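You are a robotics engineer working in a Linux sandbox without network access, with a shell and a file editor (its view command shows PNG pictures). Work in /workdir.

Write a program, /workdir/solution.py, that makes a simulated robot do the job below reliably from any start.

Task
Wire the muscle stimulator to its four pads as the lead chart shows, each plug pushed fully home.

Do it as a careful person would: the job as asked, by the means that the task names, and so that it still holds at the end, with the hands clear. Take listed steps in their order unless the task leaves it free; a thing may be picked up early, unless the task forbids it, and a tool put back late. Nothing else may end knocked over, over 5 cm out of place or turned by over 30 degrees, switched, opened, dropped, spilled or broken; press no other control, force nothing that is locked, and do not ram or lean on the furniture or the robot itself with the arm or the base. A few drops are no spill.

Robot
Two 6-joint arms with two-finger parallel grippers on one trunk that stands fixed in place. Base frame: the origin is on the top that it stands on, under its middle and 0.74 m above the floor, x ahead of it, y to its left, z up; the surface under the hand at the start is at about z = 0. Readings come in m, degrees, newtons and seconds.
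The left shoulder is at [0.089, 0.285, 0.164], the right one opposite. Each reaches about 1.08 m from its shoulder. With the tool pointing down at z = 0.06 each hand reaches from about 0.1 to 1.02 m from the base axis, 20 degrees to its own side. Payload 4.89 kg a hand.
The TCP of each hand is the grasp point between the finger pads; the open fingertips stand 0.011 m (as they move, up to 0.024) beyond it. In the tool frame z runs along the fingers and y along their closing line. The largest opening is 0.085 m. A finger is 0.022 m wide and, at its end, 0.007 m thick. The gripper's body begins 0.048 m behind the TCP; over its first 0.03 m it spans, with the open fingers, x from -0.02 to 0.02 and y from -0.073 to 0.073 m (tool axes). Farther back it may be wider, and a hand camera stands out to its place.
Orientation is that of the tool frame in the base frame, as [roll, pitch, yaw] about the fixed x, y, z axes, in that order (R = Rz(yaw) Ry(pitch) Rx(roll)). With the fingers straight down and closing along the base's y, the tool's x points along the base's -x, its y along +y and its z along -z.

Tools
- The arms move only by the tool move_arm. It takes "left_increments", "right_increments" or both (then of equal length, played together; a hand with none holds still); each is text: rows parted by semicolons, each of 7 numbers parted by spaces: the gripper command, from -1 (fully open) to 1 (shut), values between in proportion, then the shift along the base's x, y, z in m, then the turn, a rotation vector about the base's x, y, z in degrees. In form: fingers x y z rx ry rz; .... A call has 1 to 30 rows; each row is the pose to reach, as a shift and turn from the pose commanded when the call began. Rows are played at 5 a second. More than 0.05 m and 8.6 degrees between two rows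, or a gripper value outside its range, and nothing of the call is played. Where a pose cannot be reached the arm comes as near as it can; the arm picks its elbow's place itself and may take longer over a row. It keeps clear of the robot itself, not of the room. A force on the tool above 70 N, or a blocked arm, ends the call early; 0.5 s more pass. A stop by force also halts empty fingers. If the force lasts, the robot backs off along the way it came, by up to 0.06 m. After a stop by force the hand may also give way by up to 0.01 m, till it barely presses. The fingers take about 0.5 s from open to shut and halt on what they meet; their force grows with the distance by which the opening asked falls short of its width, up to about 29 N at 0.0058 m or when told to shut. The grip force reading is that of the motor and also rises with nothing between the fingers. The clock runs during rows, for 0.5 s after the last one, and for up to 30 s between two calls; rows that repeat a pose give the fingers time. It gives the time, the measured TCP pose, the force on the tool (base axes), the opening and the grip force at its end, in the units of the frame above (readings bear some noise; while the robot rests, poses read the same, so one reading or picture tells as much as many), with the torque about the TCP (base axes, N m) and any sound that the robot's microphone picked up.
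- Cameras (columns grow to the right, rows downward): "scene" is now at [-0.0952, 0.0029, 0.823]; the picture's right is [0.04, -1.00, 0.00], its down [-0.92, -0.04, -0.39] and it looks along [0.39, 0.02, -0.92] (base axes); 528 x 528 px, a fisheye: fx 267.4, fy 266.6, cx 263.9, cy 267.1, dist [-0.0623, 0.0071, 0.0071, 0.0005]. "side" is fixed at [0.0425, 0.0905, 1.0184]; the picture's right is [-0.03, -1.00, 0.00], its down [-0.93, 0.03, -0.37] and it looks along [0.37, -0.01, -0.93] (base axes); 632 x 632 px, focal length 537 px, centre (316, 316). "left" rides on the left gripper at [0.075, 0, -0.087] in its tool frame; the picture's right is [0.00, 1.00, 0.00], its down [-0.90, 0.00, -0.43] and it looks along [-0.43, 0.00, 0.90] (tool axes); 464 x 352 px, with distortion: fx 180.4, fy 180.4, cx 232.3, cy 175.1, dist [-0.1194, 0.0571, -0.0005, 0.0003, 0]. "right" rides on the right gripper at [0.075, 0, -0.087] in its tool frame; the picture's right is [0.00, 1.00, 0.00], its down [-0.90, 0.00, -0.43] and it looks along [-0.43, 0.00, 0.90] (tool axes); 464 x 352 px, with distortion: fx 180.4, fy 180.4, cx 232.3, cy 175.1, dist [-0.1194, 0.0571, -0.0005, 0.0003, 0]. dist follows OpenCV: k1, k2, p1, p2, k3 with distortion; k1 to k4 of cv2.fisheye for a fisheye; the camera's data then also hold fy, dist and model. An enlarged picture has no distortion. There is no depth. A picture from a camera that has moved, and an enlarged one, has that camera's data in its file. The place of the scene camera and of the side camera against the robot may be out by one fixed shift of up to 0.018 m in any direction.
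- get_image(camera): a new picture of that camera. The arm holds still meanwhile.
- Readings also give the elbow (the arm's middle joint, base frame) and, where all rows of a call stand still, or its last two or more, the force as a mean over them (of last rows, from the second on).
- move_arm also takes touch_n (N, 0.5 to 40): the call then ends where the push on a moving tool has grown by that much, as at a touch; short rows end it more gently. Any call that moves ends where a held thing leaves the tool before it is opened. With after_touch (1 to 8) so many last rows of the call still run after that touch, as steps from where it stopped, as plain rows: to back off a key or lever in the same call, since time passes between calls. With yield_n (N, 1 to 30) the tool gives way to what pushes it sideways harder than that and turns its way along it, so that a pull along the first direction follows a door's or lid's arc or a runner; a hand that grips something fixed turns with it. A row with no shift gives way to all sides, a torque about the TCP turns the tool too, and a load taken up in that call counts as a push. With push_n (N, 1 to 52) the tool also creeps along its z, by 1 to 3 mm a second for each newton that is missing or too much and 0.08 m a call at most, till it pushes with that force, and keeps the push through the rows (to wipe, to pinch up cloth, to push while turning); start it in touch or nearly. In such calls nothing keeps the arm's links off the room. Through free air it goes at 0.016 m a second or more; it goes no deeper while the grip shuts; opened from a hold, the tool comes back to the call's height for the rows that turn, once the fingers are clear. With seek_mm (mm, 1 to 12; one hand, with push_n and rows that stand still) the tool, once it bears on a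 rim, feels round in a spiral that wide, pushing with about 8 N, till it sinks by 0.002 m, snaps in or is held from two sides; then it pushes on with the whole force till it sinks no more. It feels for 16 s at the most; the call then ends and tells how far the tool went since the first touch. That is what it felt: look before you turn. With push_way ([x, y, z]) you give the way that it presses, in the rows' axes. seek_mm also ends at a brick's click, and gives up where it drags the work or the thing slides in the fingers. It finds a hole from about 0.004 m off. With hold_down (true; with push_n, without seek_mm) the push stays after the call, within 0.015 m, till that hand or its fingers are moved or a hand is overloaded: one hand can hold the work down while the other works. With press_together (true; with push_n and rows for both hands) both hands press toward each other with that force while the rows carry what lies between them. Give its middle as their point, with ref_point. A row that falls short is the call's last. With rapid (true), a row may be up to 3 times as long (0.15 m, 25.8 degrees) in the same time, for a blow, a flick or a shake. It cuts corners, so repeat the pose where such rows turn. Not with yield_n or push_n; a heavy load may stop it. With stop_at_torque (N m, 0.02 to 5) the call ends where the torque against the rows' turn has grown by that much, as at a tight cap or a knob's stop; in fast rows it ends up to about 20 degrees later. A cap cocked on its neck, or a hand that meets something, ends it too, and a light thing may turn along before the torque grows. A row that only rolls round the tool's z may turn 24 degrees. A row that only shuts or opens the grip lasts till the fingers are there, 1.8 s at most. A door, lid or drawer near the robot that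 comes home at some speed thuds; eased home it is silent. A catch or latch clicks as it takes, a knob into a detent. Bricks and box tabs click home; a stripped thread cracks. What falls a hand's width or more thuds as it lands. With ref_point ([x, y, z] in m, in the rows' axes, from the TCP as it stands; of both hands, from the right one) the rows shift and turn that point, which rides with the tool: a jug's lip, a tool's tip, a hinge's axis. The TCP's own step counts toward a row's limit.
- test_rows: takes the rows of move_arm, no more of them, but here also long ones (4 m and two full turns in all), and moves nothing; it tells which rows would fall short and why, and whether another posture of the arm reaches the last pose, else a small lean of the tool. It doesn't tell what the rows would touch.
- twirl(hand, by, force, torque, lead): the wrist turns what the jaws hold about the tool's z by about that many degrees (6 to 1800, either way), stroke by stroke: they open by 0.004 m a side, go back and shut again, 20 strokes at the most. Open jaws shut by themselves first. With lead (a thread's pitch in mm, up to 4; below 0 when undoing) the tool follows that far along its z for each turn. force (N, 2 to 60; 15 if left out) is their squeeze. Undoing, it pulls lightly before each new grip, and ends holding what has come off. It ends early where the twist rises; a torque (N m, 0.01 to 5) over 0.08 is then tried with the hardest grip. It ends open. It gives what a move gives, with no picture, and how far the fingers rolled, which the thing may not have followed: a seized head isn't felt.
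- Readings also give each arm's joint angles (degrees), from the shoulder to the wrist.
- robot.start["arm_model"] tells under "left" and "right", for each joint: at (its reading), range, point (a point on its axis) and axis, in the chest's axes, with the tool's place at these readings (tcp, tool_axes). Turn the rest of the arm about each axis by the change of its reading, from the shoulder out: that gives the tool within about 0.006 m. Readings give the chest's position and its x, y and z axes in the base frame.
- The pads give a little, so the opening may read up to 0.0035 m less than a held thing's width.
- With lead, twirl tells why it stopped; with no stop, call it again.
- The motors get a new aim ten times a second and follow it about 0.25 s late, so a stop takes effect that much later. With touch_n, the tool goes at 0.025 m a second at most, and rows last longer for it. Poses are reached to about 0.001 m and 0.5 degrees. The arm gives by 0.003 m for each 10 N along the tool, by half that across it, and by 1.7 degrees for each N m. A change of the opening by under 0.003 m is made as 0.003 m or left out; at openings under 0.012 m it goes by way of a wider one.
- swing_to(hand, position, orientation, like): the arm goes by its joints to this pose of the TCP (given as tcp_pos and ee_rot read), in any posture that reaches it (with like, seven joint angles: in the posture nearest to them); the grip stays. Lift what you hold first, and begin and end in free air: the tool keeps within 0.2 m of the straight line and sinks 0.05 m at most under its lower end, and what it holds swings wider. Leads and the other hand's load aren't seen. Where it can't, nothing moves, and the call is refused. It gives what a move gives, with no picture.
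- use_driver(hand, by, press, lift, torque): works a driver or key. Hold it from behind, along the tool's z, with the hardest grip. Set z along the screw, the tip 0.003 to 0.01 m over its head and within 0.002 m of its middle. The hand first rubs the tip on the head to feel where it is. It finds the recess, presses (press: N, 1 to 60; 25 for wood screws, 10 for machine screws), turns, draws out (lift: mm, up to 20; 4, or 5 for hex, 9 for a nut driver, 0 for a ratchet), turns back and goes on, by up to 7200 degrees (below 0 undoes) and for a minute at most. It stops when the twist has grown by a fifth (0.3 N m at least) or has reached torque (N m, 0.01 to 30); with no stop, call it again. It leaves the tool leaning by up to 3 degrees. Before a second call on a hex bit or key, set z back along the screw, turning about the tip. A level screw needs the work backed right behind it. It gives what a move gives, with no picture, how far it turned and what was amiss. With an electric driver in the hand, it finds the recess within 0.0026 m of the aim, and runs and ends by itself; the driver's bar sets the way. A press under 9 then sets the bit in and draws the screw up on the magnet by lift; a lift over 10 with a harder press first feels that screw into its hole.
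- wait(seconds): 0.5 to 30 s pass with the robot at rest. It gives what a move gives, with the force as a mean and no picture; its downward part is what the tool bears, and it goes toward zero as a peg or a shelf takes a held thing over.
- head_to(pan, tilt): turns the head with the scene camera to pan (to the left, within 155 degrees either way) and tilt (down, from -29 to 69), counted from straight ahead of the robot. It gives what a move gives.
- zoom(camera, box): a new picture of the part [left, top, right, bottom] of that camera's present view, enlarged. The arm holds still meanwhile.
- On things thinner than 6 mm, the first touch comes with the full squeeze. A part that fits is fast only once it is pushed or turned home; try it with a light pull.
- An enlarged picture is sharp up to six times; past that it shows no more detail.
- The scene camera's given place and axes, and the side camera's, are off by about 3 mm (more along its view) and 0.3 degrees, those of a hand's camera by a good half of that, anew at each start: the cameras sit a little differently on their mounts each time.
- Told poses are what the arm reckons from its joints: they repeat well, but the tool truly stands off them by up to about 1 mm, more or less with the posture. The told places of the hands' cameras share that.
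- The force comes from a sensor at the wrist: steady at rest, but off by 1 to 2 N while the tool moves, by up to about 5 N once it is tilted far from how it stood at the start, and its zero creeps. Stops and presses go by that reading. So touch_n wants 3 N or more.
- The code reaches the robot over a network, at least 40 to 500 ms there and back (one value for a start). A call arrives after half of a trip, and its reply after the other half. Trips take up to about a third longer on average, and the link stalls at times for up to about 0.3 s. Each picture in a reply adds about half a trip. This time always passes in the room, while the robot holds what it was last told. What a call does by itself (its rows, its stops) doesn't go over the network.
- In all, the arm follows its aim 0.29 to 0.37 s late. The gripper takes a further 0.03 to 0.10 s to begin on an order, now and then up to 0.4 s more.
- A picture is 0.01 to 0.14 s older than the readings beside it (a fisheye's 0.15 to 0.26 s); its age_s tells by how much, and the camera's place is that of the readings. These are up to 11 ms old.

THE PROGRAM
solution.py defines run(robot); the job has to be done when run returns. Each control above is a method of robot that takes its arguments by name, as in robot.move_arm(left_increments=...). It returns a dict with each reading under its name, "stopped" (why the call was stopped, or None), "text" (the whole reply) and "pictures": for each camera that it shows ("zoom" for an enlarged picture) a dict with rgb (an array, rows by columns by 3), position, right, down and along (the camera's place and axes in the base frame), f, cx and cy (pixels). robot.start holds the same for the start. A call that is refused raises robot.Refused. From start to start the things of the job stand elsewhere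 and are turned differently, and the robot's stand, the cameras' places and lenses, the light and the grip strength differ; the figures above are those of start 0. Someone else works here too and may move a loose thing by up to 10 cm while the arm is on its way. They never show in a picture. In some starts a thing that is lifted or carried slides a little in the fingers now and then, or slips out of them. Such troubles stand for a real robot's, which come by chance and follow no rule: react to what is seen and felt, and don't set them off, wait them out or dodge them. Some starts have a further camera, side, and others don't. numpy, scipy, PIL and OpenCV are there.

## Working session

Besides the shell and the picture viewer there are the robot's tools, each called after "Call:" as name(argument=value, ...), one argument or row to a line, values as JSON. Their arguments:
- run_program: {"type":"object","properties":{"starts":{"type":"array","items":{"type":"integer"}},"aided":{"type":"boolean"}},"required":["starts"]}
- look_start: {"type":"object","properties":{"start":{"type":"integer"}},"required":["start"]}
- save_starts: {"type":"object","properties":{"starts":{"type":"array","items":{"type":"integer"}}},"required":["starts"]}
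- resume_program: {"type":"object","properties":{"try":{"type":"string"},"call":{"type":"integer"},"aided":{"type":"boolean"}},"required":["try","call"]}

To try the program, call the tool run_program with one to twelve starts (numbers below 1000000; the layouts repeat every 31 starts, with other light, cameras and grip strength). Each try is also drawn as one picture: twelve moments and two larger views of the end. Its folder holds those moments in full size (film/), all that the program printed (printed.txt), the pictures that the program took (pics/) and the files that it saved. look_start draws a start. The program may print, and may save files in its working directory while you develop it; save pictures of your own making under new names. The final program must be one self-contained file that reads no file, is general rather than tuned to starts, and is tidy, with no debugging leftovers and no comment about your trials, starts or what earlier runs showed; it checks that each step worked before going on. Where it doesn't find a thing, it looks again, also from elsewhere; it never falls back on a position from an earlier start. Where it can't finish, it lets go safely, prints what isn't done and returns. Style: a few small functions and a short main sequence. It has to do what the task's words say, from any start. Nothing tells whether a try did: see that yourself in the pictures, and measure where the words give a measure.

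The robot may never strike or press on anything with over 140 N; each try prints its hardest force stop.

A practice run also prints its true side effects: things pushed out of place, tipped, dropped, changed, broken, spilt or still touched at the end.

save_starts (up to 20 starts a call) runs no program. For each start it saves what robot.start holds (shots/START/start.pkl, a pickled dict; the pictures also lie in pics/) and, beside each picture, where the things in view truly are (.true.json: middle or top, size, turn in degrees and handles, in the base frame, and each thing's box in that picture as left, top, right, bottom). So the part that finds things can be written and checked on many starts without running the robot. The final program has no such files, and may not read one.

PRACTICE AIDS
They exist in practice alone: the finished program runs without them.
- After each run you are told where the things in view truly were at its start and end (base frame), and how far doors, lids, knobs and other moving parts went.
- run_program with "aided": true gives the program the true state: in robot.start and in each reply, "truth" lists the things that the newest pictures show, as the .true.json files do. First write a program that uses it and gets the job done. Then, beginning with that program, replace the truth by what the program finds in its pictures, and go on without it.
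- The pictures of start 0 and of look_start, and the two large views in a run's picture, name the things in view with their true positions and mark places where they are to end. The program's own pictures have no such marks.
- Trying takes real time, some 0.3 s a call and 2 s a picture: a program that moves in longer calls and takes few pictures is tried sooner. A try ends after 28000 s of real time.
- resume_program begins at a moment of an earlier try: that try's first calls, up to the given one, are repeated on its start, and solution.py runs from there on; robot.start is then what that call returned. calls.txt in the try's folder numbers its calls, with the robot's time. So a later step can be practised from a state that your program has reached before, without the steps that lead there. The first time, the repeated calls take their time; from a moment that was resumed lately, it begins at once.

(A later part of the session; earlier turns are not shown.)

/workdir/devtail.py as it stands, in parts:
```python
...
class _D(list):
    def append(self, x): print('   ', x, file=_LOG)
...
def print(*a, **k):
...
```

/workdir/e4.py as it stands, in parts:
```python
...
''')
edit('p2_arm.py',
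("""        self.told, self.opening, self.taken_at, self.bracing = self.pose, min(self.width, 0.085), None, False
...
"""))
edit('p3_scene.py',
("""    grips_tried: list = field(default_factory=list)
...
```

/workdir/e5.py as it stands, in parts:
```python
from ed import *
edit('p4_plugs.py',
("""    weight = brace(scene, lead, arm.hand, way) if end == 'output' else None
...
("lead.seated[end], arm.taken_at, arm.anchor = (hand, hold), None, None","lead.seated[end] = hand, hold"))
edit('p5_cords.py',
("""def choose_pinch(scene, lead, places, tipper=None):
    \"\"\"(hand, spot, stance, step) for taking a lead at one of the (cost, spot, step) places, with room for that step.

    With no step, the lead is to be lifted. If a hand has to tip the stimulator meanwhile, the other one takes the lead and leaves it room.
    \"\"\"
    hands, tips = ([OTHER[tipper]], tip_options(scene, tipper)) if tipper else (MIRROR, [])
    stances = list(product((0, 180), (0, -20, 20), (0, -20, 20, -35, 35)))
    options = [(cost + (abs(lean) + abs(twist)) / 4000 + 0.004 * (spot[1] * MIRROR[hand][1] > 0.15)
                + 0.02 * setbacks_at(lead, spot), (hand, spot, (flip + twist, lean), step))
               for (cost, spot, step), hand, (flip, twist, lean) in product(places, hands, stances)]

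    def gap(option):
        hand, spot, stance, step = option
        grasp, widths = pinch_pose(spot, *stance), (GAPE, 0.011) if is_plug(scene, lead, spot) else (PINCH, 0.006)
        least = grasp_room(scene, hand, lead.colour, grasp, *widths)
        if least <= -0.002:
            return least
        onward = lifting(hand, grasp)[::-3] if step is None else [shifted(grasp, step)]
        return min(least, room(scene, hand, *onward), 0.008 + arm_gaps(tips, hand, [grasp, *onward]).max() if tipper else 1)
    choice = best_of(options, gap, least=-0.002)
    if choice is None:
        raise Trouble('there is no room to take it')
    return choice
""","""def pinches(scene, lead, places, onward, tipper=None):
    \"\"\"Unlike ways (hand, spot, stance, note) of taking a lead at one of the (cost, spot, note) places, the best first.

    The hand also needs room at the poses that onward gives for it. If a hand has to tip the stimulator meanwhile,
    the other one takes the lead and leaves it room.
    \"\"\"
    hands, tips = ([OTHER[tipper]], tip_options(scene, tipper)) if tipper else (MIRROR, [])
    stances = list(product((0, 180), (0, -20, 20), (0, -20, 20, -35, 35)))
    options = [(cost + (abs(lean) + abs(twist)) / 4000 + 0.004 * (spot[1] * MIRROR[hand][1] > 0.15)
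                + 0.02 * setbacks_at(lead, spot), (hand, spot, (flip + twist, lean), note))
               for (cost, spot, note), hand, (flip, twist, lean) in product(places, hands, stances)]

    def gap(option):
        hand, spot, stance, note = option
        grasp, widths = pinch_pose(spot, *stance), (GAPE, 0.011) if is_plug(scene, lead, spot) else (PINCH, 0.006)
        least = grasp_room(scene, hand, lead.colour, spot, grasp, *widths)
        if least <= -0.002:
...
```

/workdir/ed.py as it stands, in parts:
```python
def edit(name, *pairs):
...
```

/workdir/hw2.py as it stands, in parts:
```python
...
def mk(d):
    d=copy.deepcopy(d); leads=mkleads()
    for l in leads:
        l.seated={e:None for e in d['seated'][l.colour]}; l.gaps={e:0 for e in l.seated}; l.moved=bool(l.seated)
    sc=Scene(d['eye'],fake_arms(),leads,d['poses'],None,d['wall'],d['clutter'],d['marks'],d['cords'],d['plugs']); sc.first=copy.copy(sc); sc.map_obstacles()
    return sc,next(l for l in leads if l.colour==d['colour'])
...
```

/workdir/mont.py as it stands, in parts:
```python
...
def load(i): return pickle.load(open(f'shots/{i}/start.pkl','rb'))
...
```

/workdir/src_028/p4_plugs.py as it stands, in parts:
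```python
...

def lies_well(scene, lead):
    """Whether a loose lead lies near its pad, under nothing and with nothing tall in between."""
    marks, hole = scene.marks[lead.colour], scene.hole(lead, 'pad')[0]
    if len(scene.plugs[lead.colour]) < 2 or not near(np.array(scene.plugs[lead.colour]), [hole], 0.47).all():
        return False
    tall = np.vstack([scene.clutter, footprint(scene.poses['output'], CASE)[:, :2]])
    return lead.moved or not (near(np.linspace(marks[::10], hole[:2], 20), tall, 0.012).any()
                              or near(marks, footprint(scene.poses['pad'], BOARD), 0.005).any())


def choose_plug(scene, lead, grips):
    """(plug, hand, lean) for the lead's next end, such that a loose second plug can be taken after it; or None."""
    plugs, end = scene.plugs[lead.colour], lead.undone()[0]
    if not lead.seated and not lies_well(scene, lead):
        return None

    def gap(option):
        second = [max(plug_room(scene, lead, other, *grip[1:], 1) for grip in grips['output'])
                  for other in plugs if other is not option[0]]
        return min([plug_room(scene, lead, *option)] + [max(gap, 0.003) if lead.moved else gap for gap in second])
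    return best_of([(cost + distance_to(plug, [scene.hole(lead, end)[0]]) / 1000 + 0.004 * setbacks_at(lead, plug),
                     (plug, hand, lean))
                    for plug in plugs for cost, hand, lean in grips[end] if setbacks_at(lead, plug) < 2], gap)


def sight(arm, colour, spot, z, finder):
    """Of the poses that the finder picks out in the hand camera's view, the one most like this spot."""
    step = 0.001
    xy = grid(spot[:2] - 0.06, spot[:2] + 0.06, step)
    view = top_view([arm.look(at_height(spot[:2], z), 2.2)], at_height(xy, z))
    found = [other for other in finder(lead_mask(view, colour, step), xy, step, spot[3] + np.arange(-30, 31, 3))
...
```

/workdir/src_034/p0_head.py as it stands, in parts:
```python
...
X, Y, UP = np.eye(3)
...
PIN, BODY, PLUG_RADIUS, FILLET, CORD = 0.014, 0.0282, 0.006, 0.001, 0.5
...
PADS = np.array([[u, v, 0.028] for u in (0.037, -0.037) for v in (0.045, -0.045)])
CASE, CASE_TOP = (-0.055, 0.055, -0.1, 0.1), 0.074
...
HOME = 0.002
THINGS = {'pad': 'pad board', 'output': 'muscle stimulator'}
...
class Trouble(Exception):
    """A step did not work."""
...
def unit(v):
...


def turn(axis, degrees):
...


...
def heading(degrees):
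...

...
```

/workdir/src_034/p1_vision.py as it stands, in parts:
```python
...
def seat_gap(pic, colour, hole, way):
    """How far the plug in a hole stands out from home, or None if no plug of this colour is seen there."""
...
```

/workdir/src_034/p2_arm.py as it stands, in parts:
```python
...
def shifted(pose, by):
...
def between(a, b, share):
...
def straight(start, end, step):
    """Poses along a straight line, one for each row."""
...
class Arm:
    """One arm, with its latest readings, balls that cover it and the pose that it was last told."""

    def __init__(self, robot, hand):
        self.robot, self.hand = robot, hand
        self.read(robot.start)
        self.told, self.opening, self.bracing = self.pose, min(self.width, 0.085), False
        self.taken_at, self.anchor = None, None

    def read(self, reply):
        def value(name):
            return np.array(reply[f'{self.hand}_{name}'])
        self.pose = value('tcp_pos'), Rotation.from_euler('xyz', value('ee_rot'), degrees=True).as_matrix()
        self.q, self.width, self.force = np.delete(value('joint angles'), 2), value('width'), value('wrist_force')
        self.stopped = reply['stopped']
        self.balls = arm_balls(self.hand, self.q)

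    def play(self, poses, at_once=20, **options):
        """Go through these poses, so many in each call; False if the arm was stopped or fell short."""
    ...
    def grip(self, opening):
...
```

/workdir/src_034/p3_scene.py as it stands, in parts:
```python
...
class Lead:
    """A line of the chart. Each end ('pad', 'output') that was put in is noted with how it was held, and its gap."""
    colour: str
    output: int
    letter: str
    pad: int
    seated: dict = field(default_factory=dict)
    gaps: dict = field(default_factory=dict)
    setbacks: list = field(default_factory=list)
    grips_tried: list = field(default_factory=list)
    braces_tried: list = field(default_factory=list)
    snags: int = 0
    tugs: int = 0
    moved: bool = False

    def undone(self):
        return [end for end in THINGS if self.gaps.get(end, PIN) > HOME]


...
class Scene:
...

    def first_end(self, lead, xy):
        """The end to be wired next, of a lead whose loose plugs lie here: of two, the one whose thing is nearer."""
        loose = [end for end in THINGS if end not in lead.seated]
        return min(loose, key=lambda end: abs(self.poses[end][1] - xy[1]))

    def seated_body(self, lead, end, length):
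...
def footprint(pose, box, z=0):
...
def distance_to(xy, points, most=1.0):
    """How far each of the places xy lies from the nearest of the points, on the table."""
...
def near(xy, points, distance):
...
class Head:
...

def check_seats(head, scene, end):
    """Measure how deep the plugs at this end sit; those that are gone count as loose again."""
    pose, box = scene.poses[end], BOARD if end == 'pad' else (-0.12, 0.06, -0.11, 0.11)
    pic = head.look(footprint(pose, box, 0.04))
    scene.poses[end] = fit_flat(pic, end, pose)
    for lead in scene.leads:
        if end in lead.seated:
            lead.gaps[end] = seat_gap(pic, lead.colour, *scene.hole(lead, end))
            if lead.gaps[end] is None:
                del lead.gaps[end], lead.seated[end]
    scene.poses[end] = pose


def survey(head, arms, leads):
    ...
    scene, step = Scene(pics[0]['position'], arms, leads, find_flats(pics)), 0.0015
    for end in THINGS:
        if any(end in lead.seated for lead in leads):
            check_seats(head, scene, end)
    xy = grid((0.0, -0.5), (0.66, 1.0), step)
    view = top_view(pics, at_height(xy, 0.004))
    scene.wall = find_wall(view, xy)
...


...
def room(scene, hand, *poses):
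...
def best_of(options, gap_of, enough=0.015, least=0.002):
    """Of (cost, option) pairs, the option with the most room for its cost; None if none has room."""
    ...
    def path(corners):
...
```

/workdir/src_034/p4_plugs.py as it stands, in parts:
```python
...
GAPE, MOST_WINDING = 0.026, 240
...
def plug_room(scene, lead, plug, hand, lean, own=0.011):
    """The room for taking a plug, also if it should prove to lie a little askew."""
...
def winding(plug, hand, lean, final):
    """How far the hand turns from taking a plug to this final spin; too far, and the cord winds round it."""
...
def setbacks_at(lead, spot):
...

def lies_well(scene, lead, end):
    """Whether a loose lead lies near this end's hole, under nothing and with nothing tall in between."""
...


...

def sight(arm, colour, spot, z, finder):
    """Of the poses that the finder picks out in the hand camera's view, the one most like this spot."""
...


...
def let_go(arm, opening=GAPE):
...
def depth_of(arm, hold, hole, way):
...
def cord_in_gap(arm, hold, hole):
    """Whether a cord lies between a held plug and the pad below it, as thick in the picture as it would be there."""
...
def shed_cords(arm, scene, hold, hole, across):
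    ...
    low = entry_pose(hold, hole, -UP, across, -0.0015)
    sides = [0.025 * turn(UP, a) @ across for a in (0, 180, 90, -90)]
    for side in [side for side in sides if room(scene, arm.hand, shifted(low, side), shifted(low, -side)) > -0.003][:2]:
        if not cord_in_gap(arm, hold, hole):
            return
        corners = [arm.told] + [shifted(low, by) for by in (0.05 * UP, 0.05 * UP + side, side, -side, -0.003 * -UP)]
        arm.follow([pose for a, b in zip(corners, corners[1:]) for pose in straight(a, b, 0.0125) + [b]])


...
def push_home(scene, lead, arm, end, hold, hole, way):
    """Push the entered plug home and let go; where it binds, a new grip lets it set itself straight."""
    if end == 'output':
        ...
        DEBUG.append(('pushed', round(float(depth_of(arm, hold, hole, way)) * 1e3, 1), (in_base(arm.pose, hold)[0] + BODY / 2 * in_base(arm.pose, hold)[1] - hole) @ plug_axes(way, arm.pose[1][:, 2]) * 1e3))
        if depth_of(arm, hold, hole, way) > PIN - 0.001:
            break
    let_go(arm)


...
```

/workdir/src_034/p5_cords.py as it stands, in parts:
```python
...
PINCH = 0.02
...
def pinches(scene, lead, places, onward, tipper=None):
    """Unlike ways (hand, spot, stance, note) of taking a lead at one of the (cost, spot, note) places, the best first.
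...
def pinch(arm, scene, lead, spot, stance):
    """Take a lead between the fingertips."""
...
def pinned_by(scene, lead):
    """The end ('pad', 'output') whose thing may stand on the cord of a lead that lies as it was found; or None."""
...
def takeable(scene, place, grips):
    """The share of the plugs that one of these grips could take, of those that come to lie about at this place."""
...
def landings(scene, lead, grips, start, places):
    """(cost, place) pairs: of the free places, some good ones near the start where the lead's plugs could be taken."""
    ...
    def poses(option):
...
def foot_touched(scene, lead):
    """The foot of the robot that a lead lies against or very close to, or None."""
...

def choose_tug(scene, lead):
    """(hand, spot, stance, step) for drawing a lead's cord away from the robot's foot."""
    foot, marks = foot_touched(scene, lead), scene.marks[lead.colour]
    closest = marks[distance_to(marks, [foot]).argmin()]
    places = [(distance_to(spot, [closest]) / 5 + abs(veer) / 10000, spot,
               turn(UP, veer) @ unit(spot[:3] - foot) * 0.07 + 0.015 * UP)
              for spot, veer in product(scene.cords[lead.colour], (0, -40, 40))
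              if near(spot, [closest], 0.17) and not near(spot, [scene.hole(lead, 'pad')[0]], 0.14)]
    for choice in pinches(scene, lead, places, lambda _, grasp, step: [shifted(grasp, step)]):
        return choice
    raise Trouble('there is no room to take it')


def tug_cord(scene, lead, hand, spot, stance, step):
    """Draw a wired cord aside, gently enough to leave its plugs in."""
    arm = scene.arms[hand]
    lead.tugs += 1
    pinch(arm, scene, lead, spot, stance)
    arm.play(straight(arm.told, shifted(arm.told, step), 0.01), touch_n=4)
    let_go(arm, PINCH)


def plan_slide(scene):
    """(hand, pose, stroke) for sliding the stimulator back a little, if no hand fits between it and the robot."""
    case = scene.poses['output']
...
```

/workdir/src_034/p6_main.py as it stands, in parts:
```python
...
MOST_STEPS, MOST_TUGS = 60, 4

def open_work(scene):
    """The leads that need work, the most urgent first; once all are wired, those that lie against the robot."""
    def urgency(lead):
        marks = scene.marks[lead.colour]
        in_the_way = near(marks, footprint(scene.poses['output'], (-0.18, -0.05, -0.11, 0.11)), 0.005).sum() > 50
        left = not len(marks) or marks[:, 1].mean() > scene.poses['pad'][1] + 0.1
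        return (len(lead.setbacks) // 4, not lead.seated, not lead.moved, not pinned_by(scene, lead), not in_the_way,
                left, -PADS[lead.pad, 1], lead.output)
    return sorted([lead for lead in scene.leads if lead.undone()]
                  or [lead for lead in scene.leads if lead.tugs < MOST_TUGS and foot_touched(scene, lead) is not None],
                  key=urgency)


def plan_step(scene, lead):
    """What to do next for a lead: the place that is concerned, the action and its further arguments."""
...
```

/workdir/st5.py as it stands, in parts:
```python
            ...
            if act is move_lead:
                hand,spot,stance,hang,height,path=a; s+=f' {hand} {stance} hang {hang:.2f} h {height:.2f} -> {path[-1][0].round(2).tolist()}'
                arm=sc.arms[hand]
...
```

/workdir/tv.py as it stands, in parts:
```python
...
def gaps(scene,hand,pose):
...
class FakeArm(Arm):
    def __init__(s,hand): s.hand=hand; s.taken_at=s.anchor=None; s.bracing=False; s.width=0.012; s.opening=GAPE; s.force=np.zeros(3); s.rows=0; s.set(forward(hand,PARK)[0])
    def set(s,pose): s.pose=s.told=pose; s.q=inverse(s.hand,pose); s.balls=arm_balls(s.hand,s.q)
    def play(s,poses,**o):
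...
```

View /workdir/v/m.png

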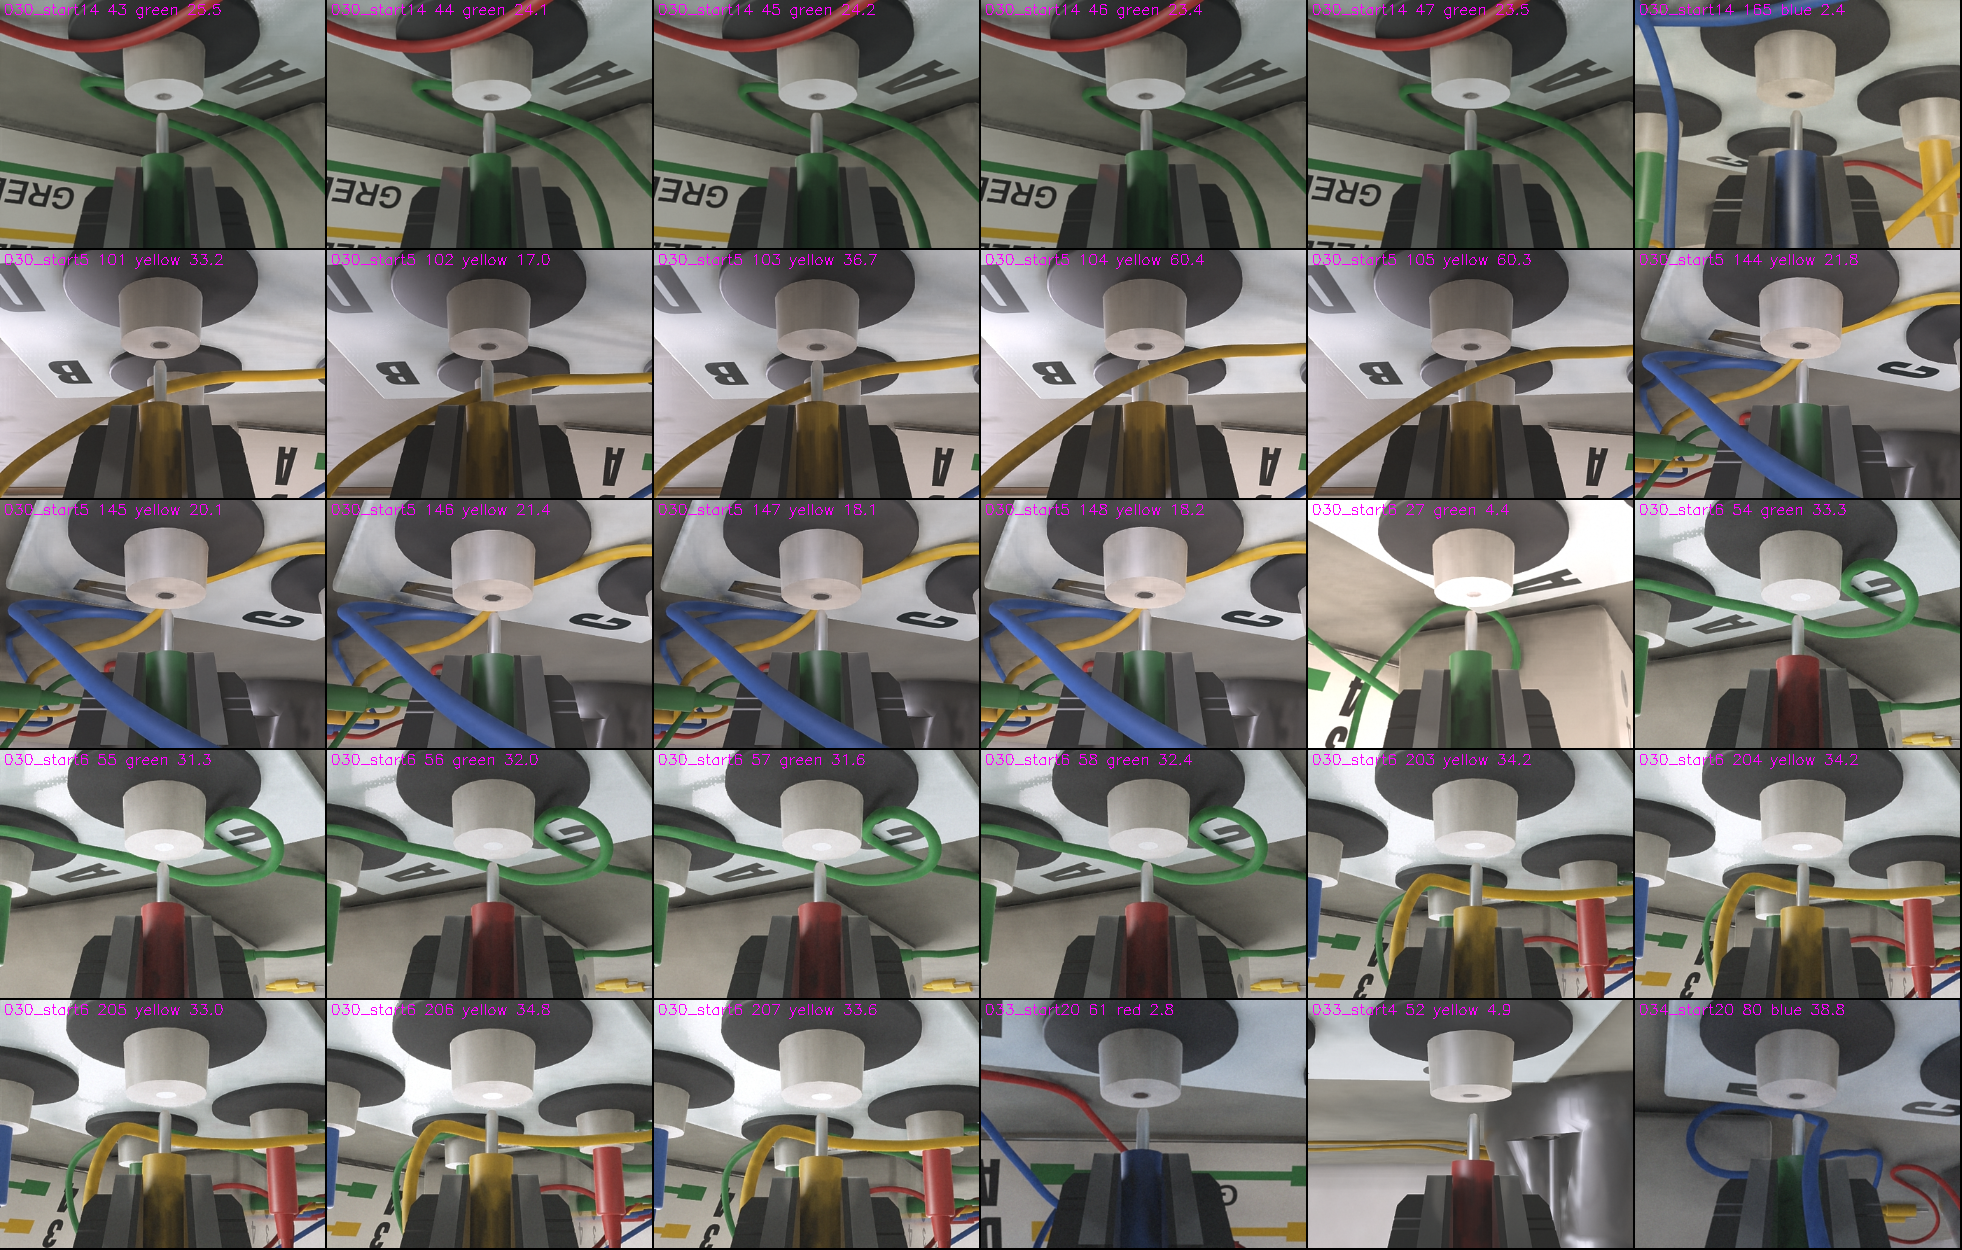

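```bash
cd /workdir && cat ed.py && python - <<'EOF'
import pickle
s=pickle.load(open('shots/0/start.pkl','rb')) if __import__('os').path.exists('shots/0/start.pkl') else None
print([ (j['range']) for j in s['arm_model']['left']['joints']] if s and 'joints' in s['arm_model']['left'] else (s['arm_model']['left'].keys() if s else None))
EOF
cat > e6.py <<'EOF'
from ed import *
edit('p2_arm.py',
("""        self.robot, self.hand = robot, hand
        self.read(robot.start)""","""        self.robot, self.hand, self.heard = robot, hand, ''
        self.read(robot.start)"""),
("""        self.stopped = reply['stopped']
""","""        self.stopped = reply['stopped']
        self.heard += reply['text'].partition('heard:')[2].partition('\\n')[0]
"""),
('"""One arm, with its latest readings, balls that cover it and the pose that it was last told."""','"""One arm, with its latest readings, the sounds of this step, balls that cover it and the pose it was last told."""'))
edit('p3_scene.py',
("""    \"\"\"A line of the chart. Each end ('pad', 'output') that was put in is noted with how it was held, and its gap.\"\"\"""",
 """    \"\"\"A line of the chart. Each end ('pad', 'output') that was put in is noted with how it was held.

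    An end is done once it has been heard to snap in, unless it is seen to stand out by a gap afterwards.
    \"\"\""""),
("""    gaps: dict = field(default_factory=dict)
    setbacks""","""    snapped: set = field(default_factory=set)
    gaps: dict = field(default_factory=dict)
    landings: list = field(default_factory=list)
    setbacks"""),
("""        return [end for end in THINGS if self.gaps.get(end, PIN) > HOME]
""","""        return [end for end in THINGS if end not in self.snapped or self.gaps.get(end, 0) > HOME]
"""),
("""    def first_end(self, lead, xy):
        \"\"\"The end to be wired next, of a lead whose loose plugs lie here: of two, the one whose thing is nearer.\"\"\"
        loose = [end for end in THINGS if end not in lead.seated]
        return min(loose, key=lambda end: abs(self.poses[end][1] - xy[1]))
""","""    def by_the_board(self, xy):
        \"\"\"Which places lie on the board's side of the table, and not on the stimulator's.\"\"\"
        return abs(xy[..., 1] - self.poses['pad'][1]) < abs(xy[..., 1] - self.poses['output'][1])
"""),
("""def check_seats(head, scene, end):
    \"\"\"Measure how deep the plugs at this end sit; those that are gone count as loose again.\"\"\"""",
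"""def check_seats(head, scene, end, leads):
    \"\"\"Measure how deep these leads' plugs sit at this end; those that are gone count as loose again.\"\"\""""),
("""    for lead in scene.leads:
        if end in lead.seated:
            lead.gaps[end] = seat_gap(pic, lead.colour, *scene.hole(lead, end))
            if lead.gaps[end] is None:
                del lead.gaps[end], lead.seated[end]
""","""    for lead in leads:
        lead.gaps[end] = seat_gap(pic, lead.colour, *scene.hole(lead, end))
        if lead.gaps[end] is None:
            del lead.gaps[end], lead.seated[end]
            lead.snapped.discard(end)
"""),
("""    for end in THINGS:
        if any(end in lead.seated for lead in leads):
            check_seats(head, scene, end)
""","""    popped = any('pop' in arm.heard for arm in arms.values())
    for end in THINGS:
        if doubtful := [lead for lead in leads if end in lead.seated and (popped or end in lead.undone())]:
            check_seats(head, scene, end, doubtful)
    for arm in arms.values():
        arm.heard = ''
"""))
between('p4_plugs.py','def lies_well(','def sight(','''def lies_well(scene, lead):
    """Whether a loose lead lies near its pad, under nothing and with nothing tall in between."""
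    marks, plugs, hole = scene.marks[lead.colour], np.array(scene.plugs[lead.colour]), scene.hole(lead, 'pad')[0]
    if len(plugs) < 2 or not (near(plugs, [hole], 0.47) & scene.by_the_board(plugs)).all():
        return False
    tall = np.vstack([scene.clutter, footprint(scene.poses['output'], CASE)[:, :2]])
    return lead.moved or not (pinned_by(scene, lead) or near(np.linspace(marks[::10], hole[:2], 20), tall, 0.012).any())


def choose_plug(scene, lead, grips):
    """(plug, end, hand, lean) for the lead's next plug, such that a loose second one can be taken after it; or None."""
    plugs, (end, *later) = scene.plugs[lead.colour], grips
    if later and not lies_well(scene, lead):
        return None

    def gap(option):
        plug, _, hand, lean = option
        second = [max(plug_room(scene, lead, other, *grip[1:3], 1) for grip in grips['output'])
                  for other in plugs if other is not plug]
        return min([plug_room(scene, lead, plug, hand, lean)] + [max(gap, 0.003) if lead.moved else gap for gap in second])
    options = []
    for plug, (cost, hand, lean, final) in product(plugs, grips[end]):
        wound, setbacks = winding(plug, hand, lean, final), setbacks_at(lead, plug)
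        if setbacks < 2 and wound < MOST_WINDING:
            cost += distance_to(plug, [scene.hole(lead, end)[0]]) / 1000 + 0.004 * setbacks + max(wound - 140, 0) / 15000
            options.append((cost, (plug, end, hand, lean)))
    return best_of(options, gap)


''')
edit('p4_plugs.py',
("""    sides = [0.025 * turn(UP, a) @ across for a in (0, 180, 90, -90)]
    for side in [side for side in sides if room(scene, arm.hand, shifted(low, side), shifted(low, -side)) > -0.003][:2]:""",
"""    sides = [(side, -side * beyond) for side in (0.032 * turn(UP, a) @ across for a in (90, 0, -90, 180)) for beyond in (0.7, 0)]
    sweeps = {tuple(side): far for side, far in sides[::-1] if room(scene, arm.hand, shifted(low, side), shifted(low, far)) > -0.003}
    for side, far in list(sweeps.items())[::-1][:3]:"""),
("(0.05 * UP, 0.05 * UP + side, side, -side, -0.003 * -UP)","(0.05 * UP, 0.05 * UP + side, side, far, 0.003 * UP)"),
('''    """Push the entered plug home and let go; where it binds, a new grip lets it set itself straight."""''',
 '''    """Push the entered plug till it snaps home, and let go; where it binds, a new grip lets it set itself straight."""'''),
("""        if depth_of(arm, hold, hole, way) > PIN - 0.001:
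            break
    let_go(arm)""","""        if 'snap' in arm.heard:
            lead.snapped.add(end)
            lead.gaps.pop(end, None)
            if depth_of(arm, hold, hole, way) > PIN - 0.001:
                break
    let_go(arm)"""))
EOF
```

```text
def edit(name, *pairs):
    s=open(f'src/{name}').read()
    for a,b in pairs:
        assert s.count(a)==1,(name,a[:60],s.count(a))
        s=s.replace(a,b)
    open(f'src/{name}','w').write(s)
def between(name,a,b,new):
    s=open(f'src/{name}').read(); i=s.index(a); j=s.index(b,i) if b else len(s)
    open(f'src/{name}','w').write(s[:i]+new+s[j:])
dict_keys(['at', 'range', 'point', 'axis', 'slides', 'tcp', 'tool_axes'])
```

```bash
cd /workdir && python - <<'EOF'
import pickle
s=pickle.load(open('shots/0/start.pkl','rb')); print(s['arm_model']['left']['range'],s['arm_model']['right']['range'])
z=pickle.load(open('runs/034_start20/z083.pkl','rb')); print(z['read']['text'][-900:])
s=open('e6.py').read()
a=s.index('("""    sides = [0.025'); b=s.index("('''    \"\"\"Push the entered plug home")
s=s[:a]+'''("""    sides = [0.025 * turn(UP, a) @ across for a in (0, 180, 90, -90)]
    for side in [side for side in sides if room(scene, arm.hand, shifted(low, side), shifted(low, -side)) > -0.003][:2]:
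        if not cord_in_gap(arm, hold, hole):
            return
""","""    sides = [0.032 * turn(UP, a) @ across for a in (90, 0, -90, 180)]
    for side in [side for side in sides if room(scene, arm.hand, shifted(low, side)) > -0.003][:3]:
        if not cord_in_gap(arm, hold, hole):
            return
        beyond = -0.7 * side * (room(scene, arm.hand, shifted(low, -0.7 * side)) > -0.003)
"""),
("(0.05 * UP, 0.05 * UP + side, side, -side, -0.003 * -UP)","(0.05 * UP, 0.05 * UP + side, side, beyond, 0.003 * UP)"),
'''+s[b:]
s+='''
edit('p5_cords.py',
("""def along_cord(""","""def must_go(scene, lead):
    \\"\\"\\"Whether a loose lead lies under something, or where the hands need room before the outputs.\\"\\"\\"
    before = footprint(scene.poses['output'], (-0.18, -0.05, -0.11, 0.11))
    return bool(pinned_by(scene, lead)) or not lead.seated and near(scene.marks[lead.colour], before, 0.005).sum() > 50


def along_cord("""),
("""    holes = [scene.hole(lead, next(iter(lead.seated), None) or scene.first_end(lead, spot))[0][:2] for spot in xy]
    far, costs = np.linalg.norm(xy - holes, axis=1), []
""","""    hole, costs = scene.hole(lead, next(iter(lead.seated), 'pad'))[0][:2], []
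    far = np.linalg.norm(xy - hole, axis=1)
    detour = np.where((far < farthest) & (scene.by_the_board(xy) | bool(lead.seated)), 0, 0.15 if must_go(scene, lead) else np.inf)
"""),
("unit(holes - xy)","unit(hole - xy)"),
("""        costs.append(np.where((plugs > 0.025) & (cord > 0.015) & (far < farthest) & surveyed, 0, np.inf)
""","""        costs.append(np.where((plugs > 0.025) & (cord > 0.015) & surveyed, detour, np.inf)
"""),
("""    plugs = [place + [*aside * heading(place[3] + 90), 180 + twist] for aside, twist in product((-0.03, 0.03), (-30, 30))]
""","""    plugs = [place + [*aside * heading(place[3] + 90), 180 + twist]
             for aside, twist in ((-0.03, -33), (0.03, -16), (0, 0), (-0.03, 16), (0.03, 33))]
"""),
("""        shares = {end: takeable(scene, place, choices) for end, choices in grips.items()}
        if shares[scene.first_end(lead, place)]:
            found.append((cost + 0.04 * sum(1 - share for share in shares.values()) + distance_to(place, [start]) / 60, place))
""","""        shares = np.array([takeable(scene, place, choices) for choices in grips.values()])
        tried = sum(near(place, [other], 0.06) and heading(place[3]) @ heading(other[3]) > 0.85 for other in lead.landings)
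        if shares[0]:
            found.append((cost + 0.06 * (1 - shares).sum() + 0.03 * tried + distance_to(place, [start]) / 60, place))
"""),
('"""How high to lift a pinched lead, and poses that then carry it and lay it out where its plugs can be taken; or None."""',
 '"""A place where a pinched lead\\'s plugs can be taken, how high to lift it, and poses that lay it out there; or None."""'),
("    return choice and (top[0][2], poses(choice))","    return choice and (choice[0], top[0][2], poses(choice))"),
('"""(hand, spot, stance, hang, height, poses) for','"""(hand, spot, stance, hang, place, height, poses) for'),
("def move_lead(scene, lead, hand, spot, stance, hang, height, path):","def move_lead(scene, lead, hand, spot, stance, hang, place, height, path):"),
("""    lead.moved = True
    let_go(arm, GAPE)""","""    lead.moved = True
    lead.landings.append(place)
    let_go(arm, GAPE)"""))
between('p5_cords.py','def choose_tug(','def plan_slide(','''+"'''"+'''def choose_tug(scene, lead):
    """(hand, spot, stance, step) for drawing a lead's cord away from the robot's foot, and not away from its pad."""
    foot, marks, pad = foot_touched(scene, lead), scene.marks[lead.colour], scene.hole(lead, 'pad')[0]
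    closest, places = marks[distance_to(marks, [foot]).argmin()], []
    for spot, veer, length in product(scene.cords[lead.colour], (0, -30, 30, -60, 60), (0.13, 0.1, 0.07)):
        step = length * turn(UP, veer) @ unit(spot[:3] - foot) + 0.015 * UP
        before, after = distance_to(np.array([spot[:3], spot[:3] + step]), [pad])
        if near(spot, [closest], 0.17) and before > max(after - 0.03, 0.1):
            places.append((distance_to(spot, [closest]) / 5 + abs(veer) / 10000 + (0.13 - length) / 5, spot, step))
    for choice in pinches(scene, lead, places, lambda _, grasp, step: [shifted(grasp, share * step) for share in (0.5, 1)]):
        return choice
    raise Trouble('there is no room to take it')


def tug_cord(scene, lead, hand, spot, stance, step):
    """Draw a wired cord aside till it is taut, gently enough to leave its plugs in."""
    arm = scene.arms[hand]
    lead.tugs += 1
    pinch(arm, scene, lead, spot, stance)
    arm.play(straight(arm.told, shifted(arm.told, step), 0.005), 30, touch_n=4)
    let_go(arm, PINCH)


'''+"'''"+''')
between('p6_main.py','def open_work(','def plan_step(','''+"'''"+'''def open_work(scene):
    """The leads that are not wired or lie against the robot, the most urgent first.

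    The pads nearer the stimulator come first, so that no cord arches over a pad that is still empty.
    """
    def urgency(lead):
        marks = scene.marks[lead.colour]
        return ((len(lead.setbacks) + len(lead.landings)) // 5, not lead.seated, not must_go(scene, lead),
                -PADS[lead.pad, 1], not len(marks) or not scene.by_the_board(marks.mean(0)), lead.output)
    return sorted([lead for lead in scene.leads
                   if lead.undone() or lead.tugs < MOST_TUGS and foot_touched(scene, lead) is not None], key=urgency)


'''+"'''"+''')
'''
open('e6.py','w').write(s)
EOF
python e6.py && sed -i 's/hand,spot,stance,hang,height,path=/hand,spot,stance,hang,place_,height,path=/' st5.py hw2.py && sed -i "s/l.gaps={e:0 for e in l.seated}/l.snapped=set(l.seated)/" st.py tv.py hw2.py && sed -i "s/s.hand=hand; s.taken_at/s.hand=hand; s.heard=''; s.taken_at/" tv.py && (timeout 570 python st5.py 0 1 2 3 4 5 6 7 > /tmp/a.txt 2>&1 & timeout 570 python st5.py 8 9 10 11 14 17 19 20 > /tmp/b.txt 2>&1; wait); cat /tmp/a.txt /tmp/b.txt
```

```text
[[-170.0, 170.0], [-95.0, 112.0], [0.0, 0.0], [2.0, 164.0], [-66.0, 273.0], [-170.0, 170.0], [-175.0, 175.0]] [[-170.0, 170.0], [-95.0, 112.0], [0.0, 0.0], [2.0, 164.0], [-66.0, 273.0], [-170.0, 170.0], [-175.0, 175.0]]
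t: 512.2
left_tcp_pos: [-0.0397, 0.2142, 0.6722]
left_ee_rot: [180.0, -0.1, 100.0]
left_wrist_force: [-0.5, 0.7, 0.2]
left_wrist_torque: [-0.09, -0.07, 0.02]
left_width: 0.0259
left_finger_force: 0.0
left_joint angles: [80.0, -15.0, 0.0, 44.9, 29.9, 90.0, 0.0]
left_elbow: [0.0339, 0.5269, 0.575]
right_tcp_pos: [-0.0399, -0.2132, 0.6718]
right_ee_rot: [179.9, -0.4, -100.1]
right_wrist_force: [-0.5, 0.0, 0.1]
right_wrist_torque: [-0.02, -0.08, 0.01]
right_width: 0.0265
right_finger_force: 0.0
right_joint angles: [80.0, -14.7, 0.0, 44.7, 29.6, 89.9, 0.0]
right_elbow: [0.034, -0.525, 0.5751]
right joints allow a turn about the tool's z of: [170.0, -170.0]
chest position: [-0.0001, -0.0002, 0.1639]
chest axes: [[1.0, 0.0, 0.0], [0.0, 1.0, 0.0], [0.0, 0.0, 1.0]]
head pan, tilt: [0.0, 67.0]
layout 0 [0.2, 0.09, -3.0] [0.378, 0.202, 6.0]
   red plug_in [0.21, -0.15, 0.0, 170.0] pinned=None ('pad', 'right', 48) 3.3s
   green move_lead [0.54, 0.46, 0.0, 40.0] pinned=None left (0, 0) hang 0.24 h 0.47 -> [0.29, -0.28, 0.03] clr 31 maxrow 0.60 4.7s
   blue plug_in [0.24, -0.24, 0.0, 220.0] pinned=None ('pad', 'right', 48) 1.9s
   yellow move_lead [0.43, 0.37, 0.0, 40.0] pinned=None left (0, 0) hang 0.25 h 0.46 -> [0.37, -0.31, 0.03] clr 15 maxrow 0.60 3.5s
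layout 1 [0.33, 0.16, 6.0] [0.37, 0.424, 9.0]
   green move_lead [0.28, 0.59, 0.0, 170.0] pinned=output left (0, 0) hang 0.04 h 0.62 -> [0.15, 0.14, 0.04] clr 27 maxrow 0.60 4.5s
   red move_lead [0.55, 0.01, 0.0, 50.0] pinned=None right (180, -20) hang 0.25 h 0.46 -> [0.43, -0.06, 0.03] clr 17 maxrow 0.58 3.8s
   blue plug_in [0.14, -0.08, 0.0, 190.0] pinned=None ('pad', 'left', 48) 1.2s
   yellow move_lead [0.33, 0.7, 0.0, 40.0] pinned=None left (0, 0) hang 0.19 h 0.52 -> [0.48, -0.08, 0.03] clr 24 maxrow 0.71 3.2s
layout 2 [0.3, 0.26, 6.0] [0.356, 0.498, -3.0]
   red move_lead [0.15, 0.18, 0.0, 40.0] pinned=pad right (0, 0) hang 0.04 h 0.54 -> [0.18, 0.06, 0.04] clr 33 maxrow 0.95 3.0s
   green move_lead [0.23, 0.62, 0.0, 170.0] pinned=output left (0, 20) hang 0.05 h 0.62 -> [0.2, 0.06, 0.04] clr 18 maxrow 0.60 6.2s
   blue move_lead [0.51, 0.02, 0.0, 90.0] pinned=None right (180, 0) hang 0.25 h 0.46 -> [0.53, -0.03, 0.03] clr 6 maxrow 0.60 3.8s
   yellow move_lead [0.53, 0.69, 0.0, 0.0] pinned=None left (0, 0) hang 0.25 h 0.46 -> [0.44, 0.04, 0.03] clr 6 maxrow 0.60 4.7s
layout 3 [0.18, 0.06, 18.0] [0.392, 0.2, -6.0]
   green move_lead [0.34, 0.41, 0.0, 90.0] pinned=None left (0, 0) hang 0.25 h 0.46 -> [0.58, -0.18, 0.03] clr 23 maxrow 0.98 5.5s
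   red plug_in [0.21, -0.2, 0.0, 150.0] pinned=None ('pad', 'right', 42) 1.7s
   blue move_lead [0.57, -0.29, 0.0, 170.0] pinned=None right (0, 0) hang 0.24 h 0.47 -> [0.58, -0.25, 0.03] clr 42 maxrow 0.83 4.2s
   yellow move_lead [0.37, 0.54, 0.0, 20.0] pinned=None left (0, 0) hang 0.13 h 0.58 -> [0.37, -0.15, 0.04] clr 12 maxrow 0.62 5.6s
layout 4 [0.18, 0.22, -3.0] [0.372, 0.418, 9.0]
   green move_lead [0.24, 0.47, 0.0, 160.0] pinned=output left (20, 20) hang 0.01 h 0.62 -> [0.36, 0.22, 0.04] clr 22 maxrow 0.95 5.7s
   red move_lead [0.52, -0.03, 0.0, 20.0] pinned=None left (180, -20) hang 0.22 h 0.49 -> [0.49, 0.4, 0.03] clr 16 maxrow 0.62 7.1s
   blue plug_in [0.13, 0.0, 0.0, 170.0] pinned=None ('pad', 'left', 48) 1.4s
   yellow move_lead [0.35, 0.63, 0.0, 160.0] pinned=None left (0, 0) hang 0.17 h 0.54 -> [0.22, -0.06, 0.03] clr 42 maxrow 0.60 4.7s
layout 5 [0.23, 0.16, 6.0] [0.345, 0.402, 3.0]
   red plug_in [0.26, -0.04, 0.0, 160.0] pinned=None ('pad', 'left', 48) 1.6s
   green move_lead [0.56, 0.59, 0.0, 30.0] pinned=None left (180, 0) hang 0.24 h 0.47 -> [0.61, -0.16, 0.03] clr 26 maxrow 0.60 3.7s
   blue move_lead [0.41, -0.14, 0.0, 90.0] pinned=None right (0, 0) hang 0.25 h 0.46 -> [0.41, -0.09, 0.03] clr 24 maxrow 0.60 3.2s
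   yellow move_lead [0.4, 0.65, 0.0, 160.0] pinned=None left (0, 0) hang 0.24 h 0.47 -> [0.61, -0.16, 0.03] clr 29 maxrow 0.60 3.2s
layout 6 [0.25, 0.26, 3.0] [0.335, 0.49, -3.0]
   green move_lead [0.22, 0.61, 0.0, 160.0] pinned=output left (0, 20) hang 0.04 h 0.62 -> [0.39, 0.02, 0.04] clr 19 maxrow 0.60 6.2s
   red plug_in [0.11, 0.13, 0.0, 150.0] pinned=None ('pad', 'left', 48) 0.9s
   blue move_lead [0.41, -0.04, 0.0, 160.0] pinned=None right (0, 0) hang 0.25 h 0.46 -> [0.6, -0.08, 0.03] clr 31 maxrow 0.95 3.7s
   yellow move_lead [0.56, 0.84, 0.0, 20.0] pinned=None left (0, 0) hang 0.24 h 0.47 -> [0.59, 0.09, 0.03] clr 24 maxrow 0.60 3.0s
layout 7 [0.23, 0.15, -3.0] [0.36, 0.396, 0.0]
   red move_lead [0.45, 0.08, 0.0, 40.0] pinned=None right (180, 0) hang 0.12 h 0.53 -> [0.42, 0.13, 0.04] clr 17 maxrow 0.89 7.4s
   green move_lead [0.55, 0.65, 0.0, 160.0] pinned=None left (0, 0) hang 0.25 h 0.46 -> [0.32, -0.1, 0.03] clr 28 maxrow 0.60 5.0s
   blue move_lead [0.4, -0.13, 0.0, 90.0] pinned=None right (0, 0) hang 0.25 h 0.46 -> [0.46, -0.11, 0.03] clr 30 maxrow 0.60 3.1s
   yellow move_lead [0.3, 0.62, 0.0, 50.0] pinned=None left (0, 0) hang 0.25 h 0.46 -> [0.52, -0.15, 0.03] clr 16 maxrow 0.93 5.5s
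layout 8 [0.35, 0.16, 0.0] [0.392, 0.41, 3.0]
   red move_lead [0.18, 0.08, 0.0, 160.0] pinned=pad right (0, 0) hang 0.04 h 0.62 -> [0.23, -0.04, 0.04] clr 33 maxrow 0.60 5.9s
   green move_lead [0.38, 0.59, 0.0, 10.0] pinned=None left (0, 0) hang 0.19 h 0.52 -> [0.22, -0.08, 0.03] clr 18 maxrow 1.00 5.0s
   blue move_lead [0.61, -0.2, 0.0, 140.0] pinned=None right (0, 0) hang 0.25 h 0.46 -> [0.49, 0.11, 0.03] clr 18 maxrow 0.95 5.8s
   yellow move_lead [0.54, 0.59, 0.0, 150.0] pinned=None left (0, 0) hang 0.25 h 0.46 -> [0.19, -0.06, 0.03] clr 42 maxrow 0.60 4.6s
layout 9 [0.27, -0.03, -6.0] [0.356, 0.224, 6.0]
   red move_lead [0.26, -0.18, 0.0, 20.0] pinned=pad right (180, 0) hang 0.04 h 0.62 -> [0.31, -0.27, 0.04] clr 23 maxrow 0.60 6.6s
   green move_lead [0.21, 0.31, 0.0, 0.0] pinned=output left (160, 20) hang 0.04 h 0.62 -> [0.41, -0.03, 0.04] clr 12 maxrow 0.71 5.8s
   blue move_lead [0.61, -0.28, 0.0, 40.0] pinned=None right (180, 0) hang 0.24 h 0.47 -> [0.46, -0.01, 0.03] clr 16 maxrow 0.95 6.3s
   yellow move_lead [0.43, 0.51, 0.0, 10.0] pinned=None left (0, 0) hang 0.09 h 0.62 -> [0.41, -0.08, 0.04] clr 14 maxrow 0.68 6.5s
layout 10 [0.21, -0.01, 0.0] [0.378, 0.194, -6.0]
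   green move_lead [0.19, 0.26, 0.0, 0.0] pinned=output left (180, 35) hang 0.06 h 0.62 -> [0.26, -0.23, 0.04] clr 38 maxrow 0.60 4.9s
   red plug_in [0.37, -0.25, 0.0, 190.0] pinned=None ('pad', 'right', 42) 1.7s
   blue plug_in [0.33, -0.34, 0.0, 190.0] pinned=None ('pad', 'right', 48) 1.9s
   yellow move_lead [0.49, 0.34, 0.0, 10.0] pinned=None left (180, 0) hang 0.25 h 0.46 -> [0.26, -0.3, 0.03] clr 18 maxrow 0.58 3.3s
layout 11 [0.26, 0.16, -3.0] [0.36, 0.396, 0.0]
   green move_lead [0.24, 0.43, 0.0, 170.0] pinned=None left (0, 20) hang 0.06 h 0.62 -> [0.38, 0.1, 0.04] clr 11 maxrow 0.88 7.6s
   red plug_in [0.18, -0.05, 0.0, 170.0] pinned=None ('pad', 'right', 42) 1.2s
   blue move_lead [0.59, -0.17, 0.0, 130.0] pinned=None right (0, 0) hang 0.25 h 0.46 -> [0.4, 0.09, 0.03] clr 30 maxrow 0.95 7.0s
   yellow move_lead [0.53, 0.57, 0.0, 0.0] pinned=None left (0, 0) hang 0.25 h 0.46 -> [0.42, -0.11, 0.03] clr 37 maxrow 0.99 6.5s
layout 14 [0.27, 0.2, 3.0] [0.334, 0.442, 3.0]
   red move_lead [0.15, 0.15, 0.0, 40.0] pinned=pad right (0, 0) hang 0.04 h 0.54 -> [0.21, -0.01, 0.04] clr 33 maxrow 0.71 3.8s
   green move_lead [0.23, 0.54, 0.0, 140.0] pinned=output left (-20, -35) hang 0.06 h 0.62 -> [0.11, -0.12, 0.04] clr 24 maxrow 0.60 5.1s
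   yellow move_lead [0.2, 0.66, 0.0, 150.0] pinned=output left (0, 0) hang 0.05 h 0.62 -> [0.12, -0.08, 0.04] clr 14 maxrow 0.60 4.5s
   blue plug_in [0.27, -0.07, 0.0, 200.0] pinned=None ('pad', 'right', 48) 0.9s
layout 17 [0.3, 0.21, 3.0] [0.398, 0.466, 21.0]
   red move_lead [0.18, 0.13, 0.0, 150.0] pinned=pad right (0, 0) hang 0.04 h 0.54 -> [0.2, 0.01, 0.04] clr 33 maxrow 0.86 4.4s
   green move_lead [0.29, 0.6, 0.0, 20.0] pinned=output left (180, 0) hang 0.05 h 0.62 -> [0.49, 0.0, 0.04] clr 17 maxrow 0.60 6.3s
   blue move_lead [0.49, -0.14, 0.0, 130.0] pinned=None right (0, 0) hang 0.25 h 0.46 -> [0.46, 0.21, 0.03] clr 35 maxrow 0.89 4.3s
   yellow move_lead [0.49, 0.81, 0.0, 40.0] pinned=None left (180, 0) hang 0.24 h 0.47 -> [0.46, 0.29, 0.03] clr 28 maxrow 0.60 5.2s
layout 19 [0.23, 0.1, -9.0] [0.339, 0.352, 0.0]
   green move_lead [0.26, 0.49, 0.0, 160.0] pinned=output left (0, 20) hang 0.04 h 0.62 -> [0.18, -0.09, 0.04] clr 5 maxrow 0.60 6.5s
   red move_lead [0.47, -0.03, 0.0, 30.0] pinned=None right (180, -20) hang 0.24 h 0.47 -> [0.61, -0.23, 0.03] clr 26 maxrow 0.97 4.1s
   blue plug_in [0.09, -0.13, 0.0, 180.0] pinned=None ('pad', 'left', 48) 1.2s
   yellow move_lead [0.55, 0.51, 0.0, 10.0] pinned=None left (0, 0) hang 0.25 h 0.46 -> [0.37, 0.07, 0.03] clr 28 maxrow 0.86 4.5s
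layout 20 [0.25, 0.21, 0.0] [0.314, 0.449, 6.0]
   red move_lead [0.14, 0.13, 0.0, 170.0] pinned=pad right (0, 0) hang 0.06 h 0.54 -> [0.22, 0.01, 0.04] clr 33 maxrow 0.57 4.7s
   green move_lead [0.51, 0.68, 0.0, 160.0] pinned=None left (0, 0) hang 0.24 h 0.47 -> [0.37, 0.15, 0.03] clr 6 maxrow 0.60 4.2s
   blue move_lead [0.38, -0.02, 0.0, 20.0] pinned=None right (0, 0) hang 0.24 h 0.47 -> [0.61, 0.03, 0.03] clr 34 maxrow 0.97 3.4s
   yellow move_lead [0.28, 0.73, 0.0, 30.0] pinned=None left (0, 0) hang 0.16 h 0.55 -> [0.61, 0.0, 0.03] clr 31 maxrow 0.60 2.2s
```

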